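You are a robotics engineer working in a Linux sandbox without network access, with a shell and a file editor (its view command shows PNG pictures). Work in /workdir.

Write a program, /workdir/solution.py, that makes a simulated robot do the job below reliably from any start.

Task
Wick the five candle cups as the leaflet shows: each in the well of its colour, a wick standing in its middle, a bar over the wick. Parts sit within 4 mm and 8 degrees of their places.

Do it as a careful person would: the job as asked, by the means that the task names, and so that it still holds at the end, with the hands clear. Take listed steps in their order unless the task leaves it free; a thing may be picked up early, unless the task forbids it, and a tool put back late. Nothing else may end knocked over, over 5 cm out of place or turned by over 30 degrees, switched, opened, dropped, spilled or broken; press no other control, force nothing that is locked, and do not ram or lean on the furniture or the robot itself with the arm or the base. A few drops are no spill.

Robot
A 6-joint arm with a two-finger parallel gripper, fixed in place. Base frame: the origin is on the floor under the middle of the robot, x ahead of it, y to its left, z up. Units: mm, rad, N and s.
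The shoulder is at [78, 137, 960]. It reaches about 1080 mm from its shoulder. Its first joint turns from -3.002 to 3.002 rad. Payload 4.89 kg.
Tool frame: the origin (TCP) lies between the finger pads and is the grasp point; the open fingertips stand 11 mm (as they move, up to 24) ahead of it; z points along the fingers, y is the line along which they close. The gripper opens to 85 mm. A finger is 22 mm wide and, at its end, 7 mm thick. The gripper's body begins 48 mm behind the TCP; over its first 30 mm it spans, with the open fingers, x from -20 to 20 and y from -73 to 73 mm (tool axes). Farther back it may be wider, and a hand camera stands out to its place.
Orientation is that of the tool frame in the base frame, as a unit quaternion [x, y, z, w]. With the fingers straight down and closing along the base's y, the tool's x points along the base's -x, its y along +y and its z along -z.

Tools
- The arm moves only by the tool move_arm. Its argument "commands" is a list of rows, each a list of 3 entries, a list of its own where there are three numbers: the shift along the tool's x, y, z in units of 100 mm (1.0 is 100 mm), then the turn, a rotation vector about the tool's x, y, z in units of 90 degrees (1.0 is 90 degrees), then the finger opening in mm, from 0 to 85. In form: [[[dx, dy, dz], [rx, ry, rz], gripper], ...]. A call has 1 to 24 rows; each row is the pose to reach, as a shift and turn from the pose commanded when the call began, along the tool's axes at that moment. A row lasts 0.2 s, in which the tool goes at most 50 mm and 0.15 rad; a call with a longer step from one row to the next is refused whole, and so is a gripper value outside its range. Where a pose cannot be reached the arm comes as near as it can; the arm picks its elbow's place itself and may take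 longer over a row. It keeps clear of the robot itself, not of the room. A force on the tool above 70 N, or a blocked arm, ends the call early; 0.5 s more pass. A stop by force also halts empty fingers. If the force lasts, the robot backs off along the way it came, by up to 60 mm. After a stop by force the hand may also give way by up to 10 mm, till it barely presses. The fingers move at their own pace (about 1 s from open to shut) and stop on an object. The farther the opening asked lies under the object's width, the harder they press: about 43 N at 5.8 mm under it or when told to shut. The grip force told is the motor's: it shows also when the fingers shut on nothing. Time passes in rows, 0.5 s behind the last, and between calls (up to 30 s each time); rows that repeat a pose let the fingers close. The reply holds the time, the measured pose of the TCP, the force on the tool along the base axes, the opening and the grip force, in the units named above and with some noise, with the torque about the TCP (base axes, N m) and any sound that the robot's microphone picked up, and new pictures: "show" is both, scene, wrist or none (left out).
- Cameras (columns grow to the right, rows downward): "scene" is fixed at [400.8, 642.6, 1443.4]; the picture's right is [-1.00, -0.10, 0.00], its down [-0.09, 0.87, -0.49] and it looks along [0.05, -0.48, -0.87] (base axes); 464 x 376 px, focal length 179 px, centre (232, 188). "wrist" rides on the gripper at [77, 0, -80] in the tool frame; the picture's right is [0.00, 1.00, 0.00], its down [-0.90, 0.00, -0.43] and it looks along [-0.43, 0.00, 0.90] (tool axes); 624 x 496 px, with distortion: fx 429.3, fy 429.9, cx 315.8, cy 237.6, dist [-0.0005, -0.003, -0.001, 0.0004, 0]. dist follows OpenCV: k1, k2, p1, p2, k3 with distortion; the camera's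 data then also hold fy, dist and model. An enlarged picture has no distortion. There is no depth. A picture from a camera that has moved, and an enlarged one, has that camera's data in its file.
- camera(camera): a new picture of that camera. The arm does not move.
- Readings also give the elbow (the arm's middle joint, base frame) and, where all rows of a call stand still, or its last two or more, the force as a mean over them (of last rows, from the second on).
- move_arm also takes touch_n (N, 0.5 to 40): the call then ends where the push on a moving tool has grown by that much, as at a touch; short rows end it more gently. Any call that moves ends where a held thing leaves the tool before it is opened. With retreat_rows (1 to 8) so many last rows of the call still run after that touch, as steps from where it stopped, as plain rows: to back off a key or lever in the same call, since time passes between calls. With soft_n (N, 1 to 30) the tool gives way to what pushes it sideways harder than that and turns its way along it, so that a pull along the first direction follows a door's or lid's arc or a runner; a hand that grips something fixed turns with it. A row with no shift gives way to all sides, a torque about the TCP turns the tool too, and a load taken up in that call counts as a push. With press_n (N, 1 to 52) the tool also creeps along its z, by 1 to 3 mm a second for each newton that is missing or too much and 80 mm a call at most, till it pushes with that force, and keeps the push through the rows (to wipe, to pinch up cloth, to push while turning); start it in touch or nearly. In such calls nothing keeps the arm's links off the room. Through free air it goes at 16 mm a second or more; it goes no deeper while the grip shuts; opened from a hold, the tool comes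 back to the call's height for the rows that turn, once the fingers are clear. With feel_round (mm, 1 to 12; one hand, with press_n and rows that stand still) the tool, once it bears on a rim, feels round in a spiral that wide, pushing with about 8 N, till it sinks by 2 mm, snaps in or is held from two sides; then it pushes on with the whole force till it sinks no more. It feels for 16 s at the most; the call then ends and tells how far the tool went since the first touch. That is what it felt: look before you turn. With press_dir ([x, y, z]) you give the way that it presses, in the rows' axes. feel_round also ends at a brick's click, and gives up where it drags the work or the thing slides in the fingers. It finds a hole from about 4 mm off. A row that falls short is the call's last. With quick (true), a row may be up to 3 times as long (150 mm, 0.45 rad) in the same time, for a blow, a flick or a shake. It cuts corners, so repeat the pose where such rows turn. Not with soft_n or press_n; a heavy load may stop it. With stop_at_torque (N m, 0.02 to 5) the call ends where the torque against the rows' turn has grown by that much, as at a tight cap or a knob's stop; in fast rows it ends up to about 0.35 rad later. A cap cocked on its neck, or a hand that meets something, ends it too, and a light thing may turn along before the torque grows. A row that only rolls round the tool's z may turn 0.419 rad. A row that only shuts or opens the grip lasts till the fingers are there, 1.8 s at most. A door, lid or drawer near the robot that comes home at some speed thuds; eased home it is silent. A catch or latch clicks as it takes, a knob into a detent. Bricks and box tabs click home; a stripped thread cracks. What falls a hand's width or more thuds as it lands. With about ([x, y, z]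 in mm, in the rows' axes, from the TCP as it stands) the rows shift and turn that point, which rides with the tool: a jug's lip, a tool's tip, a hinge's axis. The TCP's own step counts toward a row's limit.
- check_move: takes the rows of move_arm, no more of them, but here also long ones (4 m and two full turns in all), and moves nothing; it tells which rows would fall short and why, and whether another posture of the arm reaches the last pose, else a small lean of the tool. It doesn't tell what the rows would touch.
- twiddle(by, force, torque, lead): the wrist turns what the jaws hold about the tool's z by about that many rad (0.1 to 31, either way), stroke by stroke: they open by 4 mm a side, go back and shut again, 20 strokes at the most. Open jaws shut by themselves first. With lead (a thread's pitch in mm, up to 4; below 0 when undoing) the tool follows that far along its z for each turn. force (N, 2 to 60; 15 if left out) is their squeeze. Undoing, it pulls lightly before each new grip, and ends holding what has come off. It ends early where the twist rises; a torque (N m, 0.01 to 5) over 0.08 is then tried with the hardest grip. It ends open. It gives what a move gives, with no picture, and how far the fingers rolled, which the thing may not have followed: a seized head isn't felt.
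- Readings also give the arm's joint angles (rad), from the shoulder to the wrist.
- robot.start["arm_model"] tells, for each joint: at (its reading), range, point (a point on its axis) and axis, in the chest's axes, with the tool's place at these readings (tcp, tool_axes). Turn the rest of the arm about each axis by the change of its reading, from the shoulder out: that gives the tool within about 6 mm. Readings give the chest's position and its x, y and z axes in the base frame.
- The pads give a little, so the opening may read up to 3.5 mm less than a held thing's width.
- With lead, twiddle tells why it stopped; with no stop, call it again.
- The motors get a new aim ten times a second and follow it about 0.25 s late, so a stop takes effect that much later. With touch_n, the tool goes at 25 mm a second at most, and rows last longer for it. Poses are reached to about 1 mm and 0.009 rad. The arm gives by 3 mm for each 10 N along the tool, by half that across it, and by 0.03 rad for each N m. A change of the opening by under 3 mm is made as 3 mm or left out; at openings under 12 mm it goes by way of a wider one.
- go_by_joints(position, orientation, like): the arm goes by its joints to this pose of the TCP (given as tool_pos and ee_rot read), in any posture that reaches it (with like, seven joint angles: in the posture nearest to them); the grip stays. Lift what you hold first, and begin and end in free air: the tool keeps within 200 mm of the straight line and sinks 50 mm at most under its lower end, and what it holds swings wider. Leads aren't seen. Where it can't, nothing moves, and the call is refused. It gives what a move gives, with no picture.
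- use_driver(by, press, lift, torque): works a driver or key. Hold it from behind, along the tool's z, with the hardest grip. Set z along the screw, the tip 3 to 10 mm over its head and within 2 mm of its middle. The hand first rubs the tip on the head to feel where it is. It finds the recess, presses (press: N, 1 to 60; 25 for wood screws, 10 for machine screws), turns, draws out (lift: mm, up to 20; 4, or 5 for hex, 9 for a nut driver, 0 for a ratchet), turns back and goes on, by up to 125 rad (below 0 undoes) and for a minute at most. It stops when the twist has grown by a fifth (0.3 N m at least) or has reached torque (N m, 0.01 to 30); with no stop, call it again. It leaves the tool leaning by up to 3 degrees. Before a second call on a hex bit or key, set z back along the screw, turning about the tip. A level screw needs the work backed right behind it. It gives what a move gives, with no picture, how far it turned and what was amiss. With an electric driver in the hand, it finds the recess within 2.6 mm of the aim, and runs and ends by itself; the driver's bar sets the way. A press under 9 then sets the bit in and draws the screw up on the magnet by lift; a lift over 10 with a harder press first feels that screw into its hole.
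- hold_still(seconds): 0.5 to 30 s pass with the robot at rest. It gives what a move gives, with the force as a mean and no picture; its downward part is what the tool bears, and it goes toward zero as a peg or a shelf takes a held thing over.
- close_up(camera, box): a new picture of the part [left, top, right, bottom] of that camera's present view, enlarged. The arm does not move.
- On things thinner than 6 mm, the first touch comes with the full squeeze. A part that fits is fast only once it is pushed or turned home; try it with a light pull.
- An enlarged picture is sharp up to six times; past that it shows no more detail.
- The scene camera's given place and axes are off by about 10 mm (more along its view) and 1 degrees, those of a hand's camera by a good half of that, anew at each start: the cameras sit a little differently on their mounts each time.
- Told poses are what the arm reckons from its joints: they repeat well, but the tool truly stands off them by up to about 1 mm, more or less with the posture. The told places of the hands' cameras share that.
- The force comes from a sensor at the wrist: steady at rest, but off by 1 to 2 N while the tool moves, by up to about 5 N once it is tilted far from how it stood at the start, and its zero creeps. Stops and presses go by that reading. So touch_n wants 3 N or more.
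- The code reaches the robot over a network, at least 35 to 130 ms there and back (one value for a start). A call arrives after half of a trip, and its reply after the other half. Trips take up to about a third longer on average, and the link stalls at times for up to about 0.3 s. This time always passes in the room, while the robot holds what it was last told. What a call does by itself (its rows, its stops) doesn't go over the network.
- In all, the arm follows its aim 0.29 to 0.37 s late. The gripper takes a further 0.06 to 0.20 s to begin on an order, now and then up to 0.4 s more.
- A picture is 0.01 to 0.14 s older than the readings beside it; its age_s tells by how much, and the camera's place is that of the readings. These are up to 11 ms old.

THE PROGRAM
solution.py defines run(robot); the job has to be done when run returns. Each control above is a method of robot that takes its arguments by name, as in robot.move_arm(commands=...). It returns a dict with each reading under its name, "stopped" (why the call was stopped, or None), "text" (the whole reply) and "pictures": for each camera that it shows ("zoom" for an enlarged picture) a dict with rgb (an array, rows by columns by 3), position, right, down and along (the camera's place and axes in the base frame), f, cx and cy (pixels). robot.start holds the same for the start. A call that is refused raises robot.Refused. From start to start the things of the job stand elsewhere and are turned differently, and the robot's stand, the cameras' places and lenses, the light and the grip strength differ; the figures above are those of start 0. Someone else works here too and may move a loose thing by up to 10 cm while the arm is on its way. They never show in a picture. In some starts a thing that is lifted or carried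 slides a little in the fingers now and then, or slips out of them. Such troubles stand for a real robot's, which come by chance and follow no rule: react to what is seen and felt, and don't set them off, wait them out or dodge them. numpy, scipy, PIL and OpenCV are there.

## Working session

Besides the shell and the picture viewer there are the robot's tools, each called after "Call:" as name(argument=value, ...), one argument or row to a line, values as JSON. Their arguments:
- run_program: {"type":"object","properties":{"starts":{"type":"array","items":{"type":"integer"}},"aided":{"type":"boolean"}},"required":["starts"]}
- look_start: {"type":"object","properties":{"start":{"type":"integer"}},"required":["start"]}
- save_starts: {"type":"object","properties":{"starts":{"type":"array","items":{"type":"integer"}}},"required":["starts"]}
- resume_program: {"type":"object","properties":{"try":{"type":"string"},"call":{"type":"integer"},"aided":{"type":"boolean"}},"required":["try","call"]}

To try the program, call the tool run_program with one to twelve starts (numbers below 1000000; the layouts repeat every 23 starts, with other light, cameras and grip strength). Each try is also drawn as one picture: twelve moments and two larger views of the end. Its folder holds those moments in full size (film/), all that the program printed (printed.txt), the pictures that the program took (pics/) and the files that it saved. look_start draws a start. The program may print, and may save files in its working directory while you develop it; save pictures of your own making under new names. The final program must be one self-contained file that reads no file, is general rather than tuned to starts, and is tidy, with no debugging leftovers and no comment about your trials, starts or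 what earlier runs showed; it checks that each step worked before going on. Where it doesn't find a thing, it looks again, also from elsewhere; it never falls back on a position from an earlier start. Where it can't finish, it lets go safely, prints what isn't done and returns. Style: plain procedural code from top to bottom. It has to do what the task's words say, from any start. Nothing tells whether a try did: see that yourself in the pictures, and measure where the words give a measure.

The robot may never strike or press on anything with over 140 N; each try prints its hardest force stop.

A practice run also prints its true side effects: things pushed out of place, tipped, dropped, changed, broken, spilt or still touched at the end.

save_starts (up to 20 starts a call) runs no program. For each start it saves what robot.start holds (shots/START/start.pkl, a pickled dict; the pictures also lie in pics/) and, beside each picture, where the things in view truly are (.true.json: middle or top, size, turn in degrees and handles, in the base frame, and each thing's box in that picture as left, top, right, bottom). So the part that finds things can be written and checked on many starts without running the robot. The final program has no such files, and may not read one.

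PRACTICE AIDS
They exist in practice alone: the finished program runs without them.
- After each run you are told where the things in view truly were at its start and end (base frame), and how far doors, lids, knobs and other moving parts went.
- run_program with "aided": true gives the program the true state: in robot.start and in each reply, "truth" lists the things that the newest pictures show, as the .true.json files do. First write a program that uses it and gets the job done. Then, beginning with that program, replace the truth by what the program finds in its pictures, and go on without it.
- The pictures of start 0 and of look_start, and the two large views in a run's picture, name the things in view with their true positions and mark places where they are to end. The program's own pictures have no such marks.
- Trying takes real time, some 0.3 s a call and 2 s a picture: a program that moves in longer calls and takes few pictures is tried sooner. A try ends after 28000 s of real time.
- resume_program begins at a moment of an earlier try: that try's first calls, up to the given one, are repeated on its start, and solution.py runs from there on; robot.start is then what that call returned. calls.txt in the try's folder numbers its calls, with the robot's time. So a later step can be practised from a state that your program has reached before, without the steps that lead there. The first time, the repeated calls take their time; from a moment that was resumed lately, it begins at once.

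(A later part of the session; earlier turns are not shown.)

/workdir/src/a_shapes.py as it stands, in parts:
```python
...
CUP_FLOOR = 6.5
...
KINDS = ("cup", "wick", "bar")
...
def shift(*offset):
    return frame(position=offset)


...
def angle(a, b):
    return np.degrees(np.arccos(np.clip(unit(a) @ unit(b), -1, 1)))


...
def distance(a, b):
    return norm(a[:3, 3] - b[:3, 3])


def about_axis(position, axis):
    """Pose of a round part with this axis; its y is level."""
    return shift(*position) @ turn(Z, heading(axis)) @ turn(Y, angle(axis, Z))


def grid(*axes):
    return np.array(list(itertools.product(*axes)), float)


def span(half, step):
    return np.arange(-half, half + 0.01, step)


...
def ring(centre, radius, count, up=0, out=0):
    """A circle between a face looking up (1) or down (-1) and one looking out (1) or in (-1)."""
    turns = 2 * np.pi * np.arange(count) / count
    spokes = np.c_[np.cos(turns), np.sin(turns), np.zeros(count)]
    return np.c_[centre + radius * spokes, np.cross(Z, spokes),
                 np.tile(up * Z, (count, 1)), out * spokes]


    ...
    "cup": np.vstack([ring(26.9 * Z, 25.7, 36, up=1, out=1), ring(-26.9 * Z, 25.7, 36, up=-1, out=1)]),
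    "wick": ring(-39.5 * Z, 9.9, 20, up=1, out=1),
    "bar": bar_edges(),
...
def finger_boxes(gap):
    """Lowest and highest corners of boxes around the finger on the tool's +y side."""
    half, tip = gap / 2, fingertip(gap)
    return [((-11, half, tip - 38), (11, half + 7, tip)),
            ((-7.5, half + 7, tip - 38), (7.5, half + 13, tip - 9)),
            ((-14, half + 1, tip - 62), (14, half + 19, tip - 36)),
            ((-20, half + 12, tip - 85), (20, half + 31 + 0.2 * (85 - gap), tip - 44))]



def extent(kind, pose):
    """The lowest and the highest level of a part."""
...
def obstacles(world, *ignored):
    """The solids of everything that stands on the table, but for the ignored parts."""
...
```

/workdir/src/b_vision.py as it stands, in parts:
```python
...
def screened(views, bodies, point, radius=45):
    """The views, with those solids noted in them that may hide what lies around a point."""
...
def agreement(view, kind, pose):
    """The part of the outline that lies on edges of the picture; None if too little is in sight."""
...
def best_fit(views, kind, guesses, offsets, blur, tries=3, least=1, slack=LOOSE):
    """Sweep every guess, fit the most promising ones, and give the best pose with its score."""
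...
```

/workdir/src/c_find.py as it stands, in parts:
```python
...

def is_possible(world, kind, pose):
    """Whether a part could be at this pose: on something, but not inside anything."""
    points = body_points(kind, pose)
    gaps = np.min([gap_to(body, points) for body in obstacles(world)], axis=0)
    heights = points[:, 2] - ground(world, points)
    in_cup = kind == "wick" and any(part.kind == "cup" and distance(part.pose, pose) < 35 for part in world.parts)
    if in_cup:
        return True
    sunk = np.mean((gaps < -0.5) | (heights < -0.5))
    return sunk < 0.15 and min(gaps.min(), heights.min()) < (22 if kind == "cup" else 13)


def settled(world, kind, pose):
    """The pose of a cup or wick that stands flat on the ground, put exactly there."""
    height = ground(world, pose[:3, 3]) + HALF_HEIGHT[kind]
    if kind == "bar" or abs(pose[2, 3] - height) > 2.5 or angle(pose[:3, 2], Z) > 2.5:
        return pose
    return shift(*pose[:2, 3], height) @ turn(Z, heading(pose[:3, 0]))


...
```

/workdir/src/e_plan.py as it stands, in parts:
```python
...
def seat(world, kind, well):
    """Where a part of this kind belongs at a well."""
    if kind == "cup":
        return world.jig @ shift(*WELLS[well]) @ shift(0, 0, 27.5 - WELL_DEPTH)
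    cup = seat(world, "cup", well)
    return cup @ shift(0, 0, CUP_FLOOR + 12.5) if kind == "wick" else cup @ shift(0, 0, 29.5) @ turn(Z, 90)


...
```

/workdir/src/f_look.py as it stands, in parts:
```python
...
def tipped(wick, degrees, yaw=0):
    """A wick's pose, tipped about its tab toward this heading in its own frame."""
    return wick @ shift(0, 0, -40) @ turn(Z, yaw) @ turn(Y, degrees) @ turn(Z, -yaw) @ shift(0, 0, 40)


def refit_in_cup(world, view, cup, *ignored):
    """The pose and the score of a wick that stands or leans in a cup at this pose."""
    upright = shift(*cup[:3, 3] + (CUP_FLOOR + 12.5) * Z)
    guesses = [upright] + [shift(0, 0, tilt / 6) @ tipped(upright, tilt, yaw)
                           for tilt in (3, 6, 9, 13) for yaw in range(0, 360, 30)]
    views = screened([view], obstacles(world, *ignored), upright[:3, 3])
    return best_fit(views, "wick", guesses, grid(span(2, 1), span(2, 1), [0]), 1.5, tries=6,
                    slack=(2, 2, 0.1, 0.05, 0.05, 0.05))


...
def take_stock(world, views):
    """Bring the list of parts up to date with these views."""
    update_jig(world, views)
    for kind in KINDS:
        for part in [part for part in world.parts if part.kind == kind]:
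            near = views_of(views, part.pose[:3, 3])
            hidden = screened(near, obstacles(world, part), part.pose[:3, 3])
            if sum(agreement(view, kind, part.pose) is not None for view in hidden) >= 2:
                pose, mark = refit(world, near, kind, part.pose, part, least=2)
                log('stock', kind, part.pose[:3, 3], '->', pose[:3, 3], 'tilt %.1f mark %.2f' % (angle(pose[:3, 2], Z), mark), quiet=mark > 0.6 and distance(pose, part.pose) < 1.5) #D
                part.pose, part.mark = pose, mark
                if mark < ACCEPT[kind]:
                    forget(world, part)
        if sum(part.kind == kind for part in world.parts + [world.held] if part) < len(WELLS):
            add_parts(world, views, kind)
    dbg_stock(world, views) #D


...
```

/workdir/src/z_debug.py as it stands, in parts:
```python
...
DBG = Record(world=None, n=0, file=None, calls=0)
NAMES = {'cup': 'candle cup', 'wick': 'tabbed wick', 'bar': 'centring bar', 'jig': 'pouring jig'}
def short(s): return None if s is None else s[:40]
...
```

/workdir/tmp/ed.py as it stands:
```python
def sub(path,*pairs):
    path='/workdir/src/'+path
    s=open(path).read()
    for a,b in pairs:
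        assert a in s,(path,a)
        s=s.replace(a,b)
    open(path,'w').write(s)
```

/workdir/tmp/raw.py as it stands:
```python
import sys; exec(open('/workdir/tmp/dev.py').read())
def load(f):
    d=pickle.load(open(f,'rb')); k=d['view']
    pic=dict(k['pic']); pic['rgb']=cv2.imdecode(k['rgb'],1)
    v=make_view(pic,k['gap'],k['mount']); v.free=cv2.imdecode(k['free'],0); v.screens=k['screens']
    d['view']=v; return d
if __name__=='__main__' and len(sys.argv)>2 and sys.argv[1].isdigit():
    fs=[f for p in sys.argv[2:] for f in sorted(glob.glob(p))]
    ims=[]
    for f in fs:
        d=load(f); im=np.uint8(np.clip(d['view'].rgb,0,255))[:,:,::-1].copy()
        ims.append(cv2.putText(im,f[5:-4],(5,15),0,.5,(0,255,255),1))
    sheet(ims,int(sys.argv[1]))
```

View /workdir/tmp/x1.png

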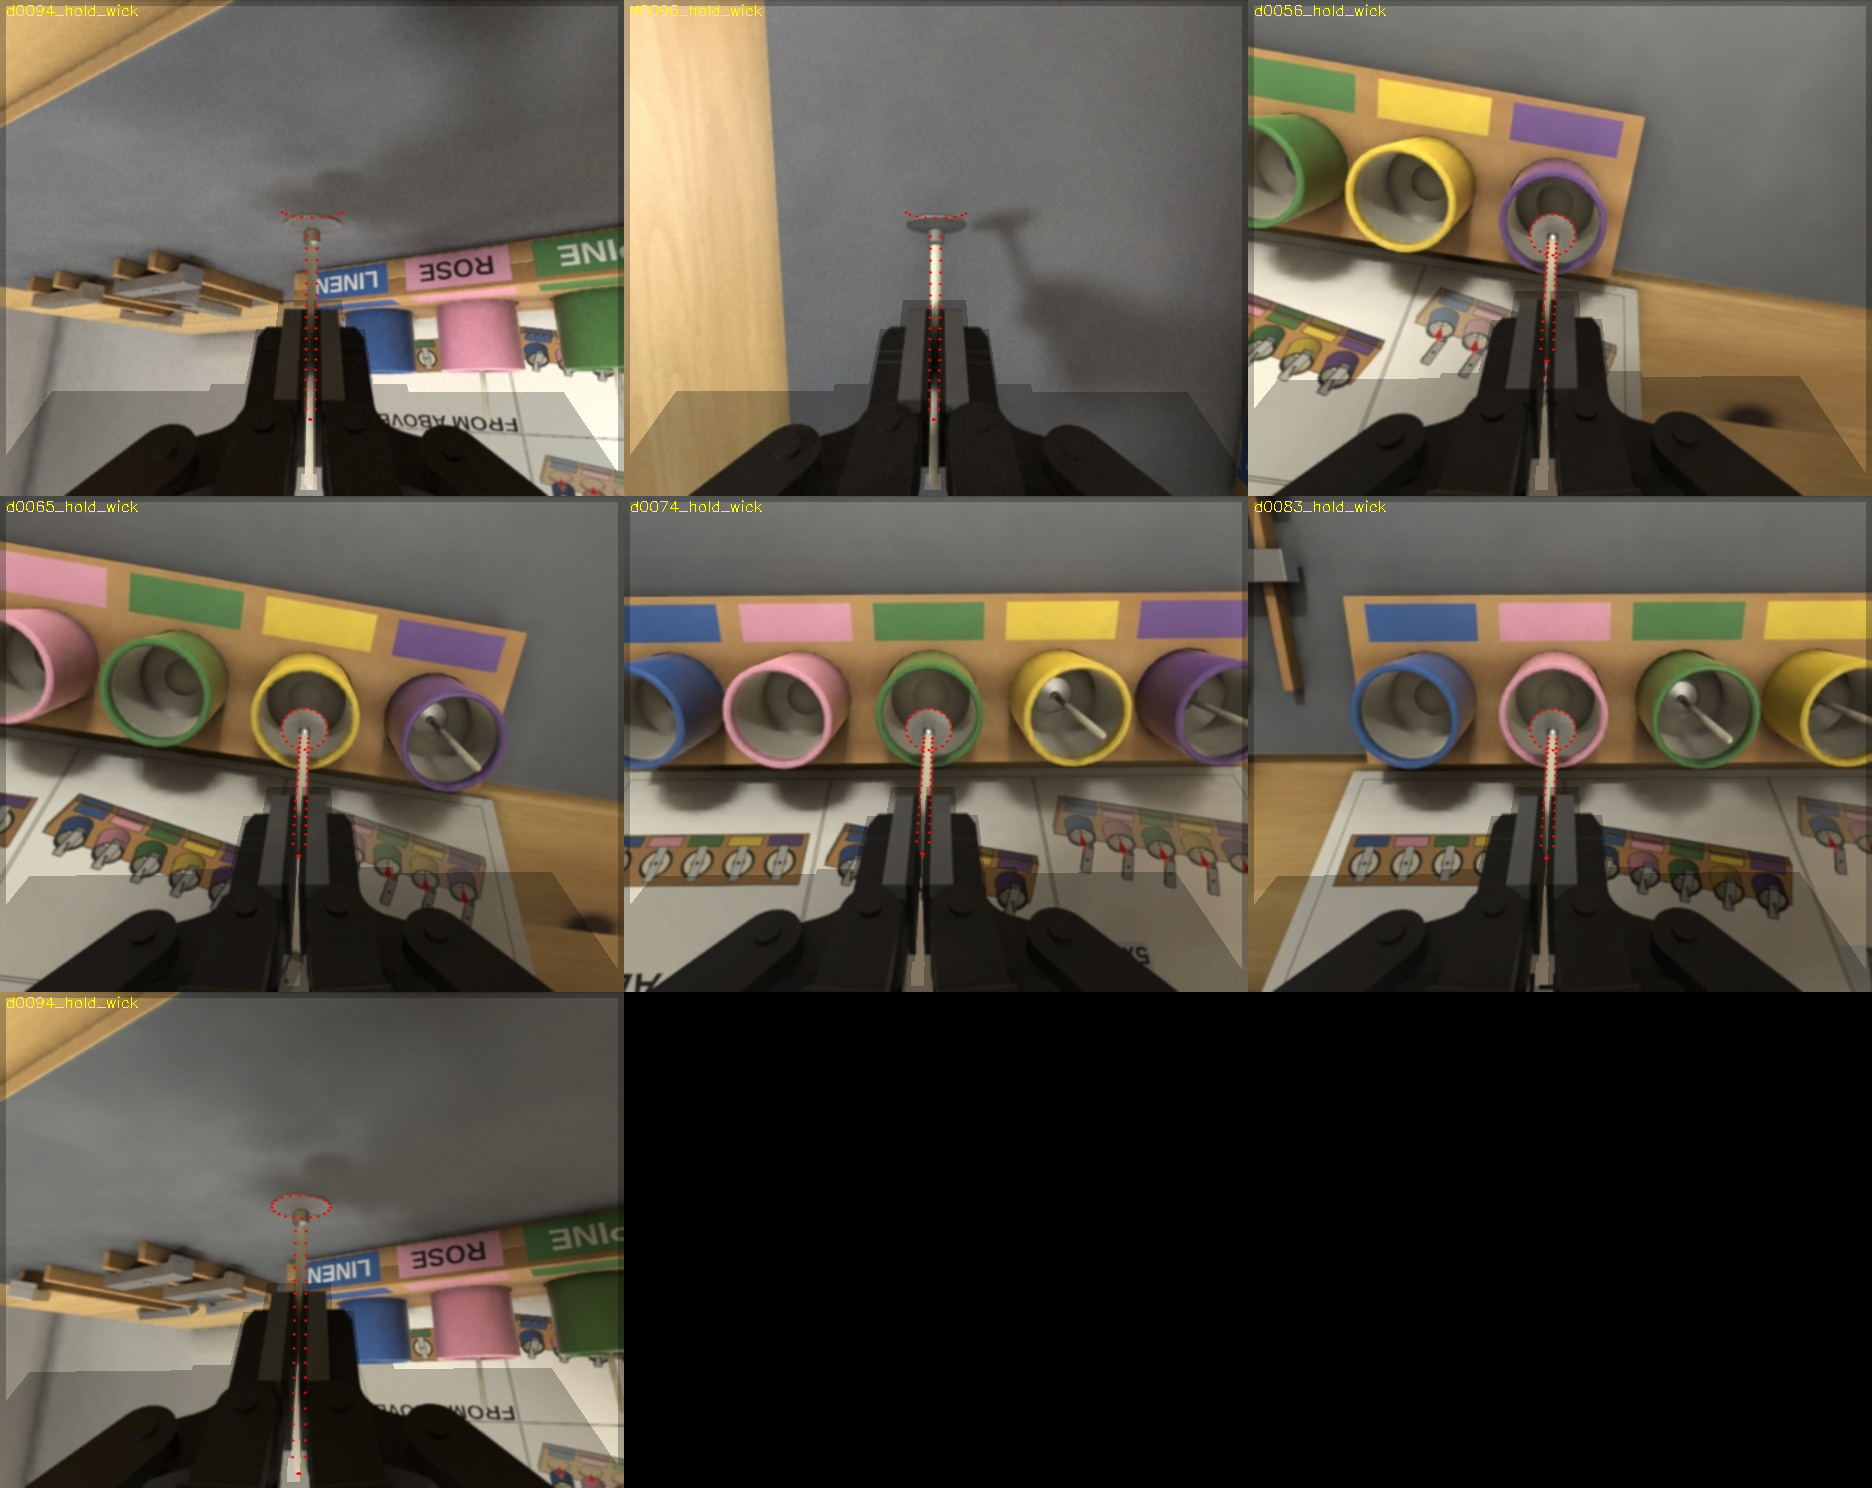

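```bash
cd /workdir; cp -r src tmp/src_v1; cat > tmp/e1.py <<'E'
exec(open('/workdir/tmp/ed.py').read())
sub('a_shapes.py',
('''    "wick": ring(-39.5 * Z, 9.9, 20, up=1, out=1),''','''    "wick": np.vstack([ring(-39.5 * Z, 9.9, 20, up=up) for up in (1, -1)]),'''),
('''def about_axis(''','''def level_distance(a, b):
    return norm(a[:2, 3] - b[:2, 3])


def about_axis('''),
(''' tip - 44))]



''',''' tip - 44))]


'''))
sub('c_find.py',
('''    if kind == "bar" or abs(pose[2, 3] - height) > 2.5 or angle(pose[:3, 2], Z) > 2.5:
        return pose''','''    if kind == "bar" or abs(pose[2, 3] - height) > 2.5 or angle(pose[:3, 2], Z) > 2.5 or in_a_cup(world, kind, pose):
        return pose'''),
('''    in_cup = kind == "wick" and any(part.kind == "cup" and distance(part.pose, pose) < 35 for part in world.parts)
    if in_cup:
        return True
''','''    if in_a_cup(world, kind, pose):
        return True
'''),
('''def is_possible(''','''def in_a_cup(world, kind, pose):
    return kind == "wick" and any(part.kind == "cup" and distance(part.pose, pose) < 33 for part in world.parts)


def is_covered(world, part):
    """Whether a wick has a bar over it, or a cup has a wick or a bar."""
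    return any(KINDS.index(other.kind) > KINDS.index(part.kind) and level_distance(other.pose, part.pose) < 20
               and other.pose[2, 3] > part.pose[2, 3] - 10 for other in world.parts)


def is_possible('''))
sub('f_look.py',
('''def refit_in_cup(world, view, cup, *ignored):
    """The pose and the score of a wick that stands or leans in a cup at this pose."""
    upright = shift(*cup[:3, 3] + (CUP_FLOOR + 12.5) * Z)
    guesses = [upright] + [shift(0, 0, tilt / 6) @ tipped(upright, tilt, yaw)
                           for tilt in (3, 6, 9, 13) for yaw in range(0, 360, 30)]
    views = screened([view], obstacles(world, *ignored), upright[:3, 3])
    return best_fit(views, "wick", guesses, grid(span(2, 1), span(2, 1), [0]), 1.5, tries=6,
                    slack=(2, 2, 0.1, 0.05, 0.05, 0.05))
''','''def refit_in_cup(world, views, cup, *ignored):
    """The pose and the score of a wick in a cup at this pose: upright, unless a leaning one fits better."""
    upright = shift(*cup[:3, 3] + (CUP_FLOOR + 12.5) * Z)
    views, offsets = screened(views, obstacles(world, *ignored), upright[:3, 3]), grid(span(2, 1), span(2, 1), [0])
    standing = best_fit(views, "wick", [upright], offsets, 1.5, slack=(1, 1, 0.05, 0.003, 0.003, 0.003))
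    guesses = [shift(0, 0, tilt / 6) @ tipped(upright, tilt, yaw)
               for tilt in (3, 6, 9, 13, 18, 23) for yaw in range(0, 360, 30)]
    leaning = best_fit(views, "wick", guesses, offsets, 1.5, tries=6, slack=(2, 2, 0.1, 0.05, 0.05, 0.05))
    log('     in cup: standing %.2f leaning %.2f tilt %.0f' % (standing[1], leaning[1], angle(leaning[0][:3, 2], Z))) #D
    return leaning if leaning[1] > standing[1] + 0.1 else standing
'''),
('''            if sum(agreement(view, kind, part.pose) is not None for view in hidden) >= 2:
''','''            if kind == "wick" and is_covered(world, part):
                continue
            if sum(agreement(view, kind, part.pose) is not None for view in hidden) >= 2:
'''),
('''    """Bring the list of parts up to date with these views."""''','''    """Bring the list of parts up to date with these views; a wick under a bar doesn't show well in them."""'''))
E
python tmp/e1.py; cat > tmp/t6.py <<'E'
exec(open('/workdir/tmp/raw.py').read().replace("__name__=='__main__'","False"))
def log(*a,**k): print('   ',*a,end=' ')
def world_of(run):
    s=sorted(glob.glob(run+'/s0*.pkl'))[0]; w=Record(**pickle.load(open(s,'rb'))); return w
for run in sorted(glob.glob('runs/010_start*')):
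    w=world_of(run)
    for f in sorted(glob.glob(run+'/d*_left_bar.pkl')+glob.glob(run+'/d*_left_wick.pkl')):
        d=load(f); v=d['view']; v.screens=[]
        well=min(range(5),key=lambda k:level_distance(seat(w,'cup',k),d['pose']))
        w.parts=[Record(kind='cup',pose=seat(w,'cup',k)) for k in range(5)]
        if d['kind']=='bar': w.parts.append(Record(kind='bar',pose=d['pose']))
        print(f[9:],'gap %d'%v.gap,end='')
        pose,mark=refit_in_cup(w,[v],seat(w,'cup',well))
        T=[t for t in d['truth'] if t['name']=='tabbed wick']; t=min(T,key=lambda t:norm(pose[:3,3]-t['centre']))
        print(pose[:3,3]-t['centre'],t.get('tilt'))
E
python tmp/t6.py
```

```text
start1/d0070_left_wick.pkl gap 21         in cup: standing 0.88 leaning 0.89 tilt 2 [ 0.8  1.5 -0.2] 0
start1/d0079_left_wick.pkl gap 21         in cup: standing 0.89 leaning 0.89 tilt 2 [ 0.8  1.3 -0.2] 0
start1/d0088_left_wick.pkl gap 21         in cup: standing 0.88 leaning 0.89 tilt 3 [ 0.1  1.1 -0.2] 0
start1/d0097_left_wick.pkl gap 21         in cup: standing 0.87 leaning 0.86 tilt 3 [ 0.8  1.3 -0.2] 0
start1/d0106_left_wick.pkl gap 21         in cup: standing 0.89 leaning 0.83 tilt 3 [ 1.1  0.6 -0.2] 0
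start1/d0126_left_bar.pkl gap 33         in cup: standing 0.79 leaning 0.71 tilt 3 [-0.   1.5 -0.2] 0
start1/d0135_left_bar.pkl gap 83         in cup: standing 0.72 leaning 0.76 tilt 24 [ 0.7  1.4 -0.2] 0
start1/d0144_left_bar.pkl gap 33         in cup: standing 0.52 leaning 0.56 tilt 2 [ 0.2  1.5 -0.2] 0
start1/d0171_left_bar.pkl gap 34         in cup: standing 0.84 leaning 0.82 tilt 2 [ 0.6  1.6 -0.2] 0
start1/d0179_left_bar.pkl gap 33         in cup: standing 0.76 leaning 0.70 tilt 2 [ 0.6  2.  -0.2] 0
start12/d0061_left_wick.pkl gap 22         in cup: standing 0.86 leaning 0.86 tilt 2 [-0.3 -0.4 -0.2] 0
start12/d0070_left_wick.pkl gap 22         in cup: standing 0.87 leaning 0.84 tilt 1 [-0.5 -0.5 -0.2] 0
start12/d0079_left_wick.pkl gap 22         in cup: standing 0.89 leaning 0.87 tilt 0 [-0.2 -0.9 -0.2] 0
start12/d0088_left_wick.pkl gap 22         in cup: standing 0.88 leaning 0.86 tilt 5 [ 0.1 -0.9 -0.2] 0
start12/d0109_left_wick.pkl gap 22         in cup: standing 0.86 leaning 0.85 tilt 2 [-0.4 -0.2 -0.2] 0
start12/d0121_left_bar.pkl gap 34         in cup: standing 0.64 leaning 0.61 tilt 3 [-0.7 -0.6 -0.2] 0
start12/d0139_left_bar.pkl gap 34         in cup: standing 0.73 leaning 0.74 tilt 2 [-0.7 -0.  -0.2] 0
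start12/d0148_left_bar.pkl gap 34         in cup: standing 0.83 leaning 0.82 tilt 3 [-0.4 -1.  -0.2] 0
start12/d0156_left_bar.pkl gap 84         in cup: standing 0.60 leaning 0.67 tilt 1 [-1.3 -1.1 -0.2] 0
start12/d0164_left_bar.pkl gap 84         in cup: standing 0.70 leaning 0.67 tilt 9 [ 0.1 -0.2 -0.2] 0
start14/d0061_left_wick.pkl gap 22         in cup: standing 0.87 leaning 0.85 tilt 2 [ 0.9  0.  -0. ] 0
start14/d0070_left_wick.pkl gap 22         in cup: standing 0.88 leaning 0.86 tilt 2 [ 1.3 -0.5 -0.1] 0
start14/d0088_left_wick.pkl gap 22         in cup: standing 0.83 leaning 0.82 tilt 1 [ 1.  -0.2 -0. ] 0
start14/d0106_left_wick.pkl gap 22         in cup: standing 0.86 leaning 0.85 tilt 2 [ 0.4 -0.4 -0. ] 0
start14/d0124_left_wick.pkl gap 22         in cup: standing 0.81 leaning 0.82 tilt 2 [ 1.3 -0.8 -0.1] 0
start14/d0137_left_bar.pkl gap 34         in cup: standing 0.61 leaning 0.46 tilt 14 [ 0.8  0.2 -0.1] 0
start14/d0156_left_bar.pkl gap 34         in cup: standing 0.72 leaning 0.76 tilt 2 [ 1.  -0.4 -0. ] 0
start14/d0165_left_bar.pkl gap 84         in cup: standing 0.71 leaning 0.74 tilt 24 [ 1.   0.  -0.1] 0
start14/d0174_left_bar.pkl gap 34         in cup: standing 0.47 leaning 0.40 tilt 6 [-0.   0.2 -0.1] 0
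start14/d0196_left_bar.pkl gap 84         in cup: standing 0.62 leaning 0.60 tilt 2 [-0.9 -1.  -0. ] 1
start14/d0229_left_wick.pkl gap 22         in cup: standing 0.81 leaning 0.92 tilt 6 [  8.9  -8.5 -12.3] 97
start2/d0061_left_wick.pkl gap 22         in cup: standing 0.86 leaning 0.85 tilt 1 [ 0.8  1.4 -0.4] 0
start2/d0070_left_wick.pkl gap 22         in cup: standing 0.87 leaning 0.84 tilt 2 [ 0.5  1.1 -0.4] 0
start2/d0079_left_wick.pkl gap 22         in cup: standing 0.89 leaning 0.90 tilt 1 [-0.3  1.1 -0.4] 0
start2/d0088_left_wick.pkl gap 22         in cup: standing 0.88 leaning 0.81 tilt 3 [-0.2  0.5 -0.4] 0
start2/d0097_left_wick.pkl gap 22         in cup: standing 0.88 leaning 0.89 tilt 1 [ 0.2  0.1 -0.4] 0
start2/d0114_left_bar.pkl gap 34         in cup: standing 0.82 leaning 0.85 tilt 3 [ 0.7  1.  -0.4] 0
start2/d0128_left_bar.pkl gap 34         in cup: standing 0.72 leaning 0.75 tilt 3 [ 0.4  0.8 -0.4] 0
start2/d0143_left_bar.pkl gap 34         in cup: standing 0.84 leaning 0.92 tilt 2 [-0.2  0.8 -0.4] 0
start2/d0157_left_bar.pkl gap 33         in cup: standing 0.69 leaning 0.78 tilt 3 [-0.3  0.1 -0.4] 0
start2/d0166_left_bar.pkl gap 34         in cup: standing 0.79 leaning 0.77 tilt 2 [ 0.6  0.8 -0.4] 0
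start20/d0061_left_wick.pkl gap 22         in cup: standing 0.91 leaning 0.82 tilt 2 [-0.1 -0.8  0. ] 0
start20/d0070_left_wick.pkl gap 22         in cup: standing 0.90 leaning 0.85 tilt 3 [-0.1 -0.1  0. ] 0
start20/d0079_left_wick.pkl gap 22         in cup: standing 0.88 leaning 0.84 tilt 2 [-0.1 -0.9  0. ] 0
start20/d0088_left_wick.pkl gap 22         in cup: standing 0.89 leaning 0.88 tilt 3 [ 0.2 -0.5  0. ] 0
start20/d0123_left_wick.pkl gap 22         in cup: standing 0.88 leaning 0.88 tilt 2 [ 0.3 -1.3  0. ] 0
start20/d0136_left_bar.pkl gap 84         in cup: standing 0.63 leaning 0.73 tilt 23 [-0.4 -0.8  0. ] 0
start20/d0145_left_bar.pkl gap 34         in cup: standing 0.74 leaning 0.74 tilt 3 [-0.1  0.4  0. ] 0
start20/d0158_left_bar.pkl gap 34         in cup: standing 0.63 leaning 0.60 tilt 4 [-0.2 -0.8  0. ] 0
start20/d0167_left_bar.pkl gap 84         in cup: standing 0.58 leaning 0.67 tilt 3 [ 0.7 -0.9  0. ] 0
start20/d0181_left_wick.pkl gap 22         in cup: standing 0.88 leaning 0.84 tilt 4 [ 0.3 -0.6  0. ] 0
start20/d0201_left_bar.pkl gap 84         in cup: standing 0.48 leaning 0.66 tilt 3 [ 0.5 -0.6  0.5] 0
start4/d0074_left_wick.pkl gap 22         in cup: standing 0.87 leaning 0.85 tilt 3 [ 0.  -1.1 -0.2] 0
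start4/d0083_left_wick.pkl gap 22         in cup: standing 0.90 leaning 0.92 tilt 5 [-0.4 -0.6 -0.2] 0
start4/d0092_left_wick.pkl gap 22         in cup: standing 0.90 leaning 0.91 tilt 2 [-0.5 -1.3 -0.2] 0
start4/d0101_left_wick.pkl gap 22         in cup: standing 0.88 leaning 0.85 tilt 4 [ 0.2 -1.6 -0.2] 0
start4/d0110_left_wick.pkl gap 22         in cup: standing 0.91 leaning 0.91 tilt 3 [-0.3 -0.6 -0.2] 0
start4/d0192_left_bar.pkl gap 33         in cup: standing 0.54 leaning 0.39 tilt 7 [-0.9 -2.  -0.2] 0
start4/d0205_left_bar.pkl gap 33         in cup: standing 0.48 leaning 0.40 tilt 6 [ 0.4 -0.2 -0.2] 0
start4/d0222_left_bar.pkl gap 33         in cup: standing 0.76 leaning 0.77 tilt 1 [ 0.1 -1.4 -0.2] 0
start4/d0231_left_bar.pkl gap 83         in cup: standing 0.80 leaning 0.76 tilt 2 [-2.4 -1.2 -0.2] 0
start4/d0245_left_bar.pkl gap 33         in cup: standing 0.87 leaning 0.80 tilt 2 [-0.2 -1.3 -0.2] 1
```

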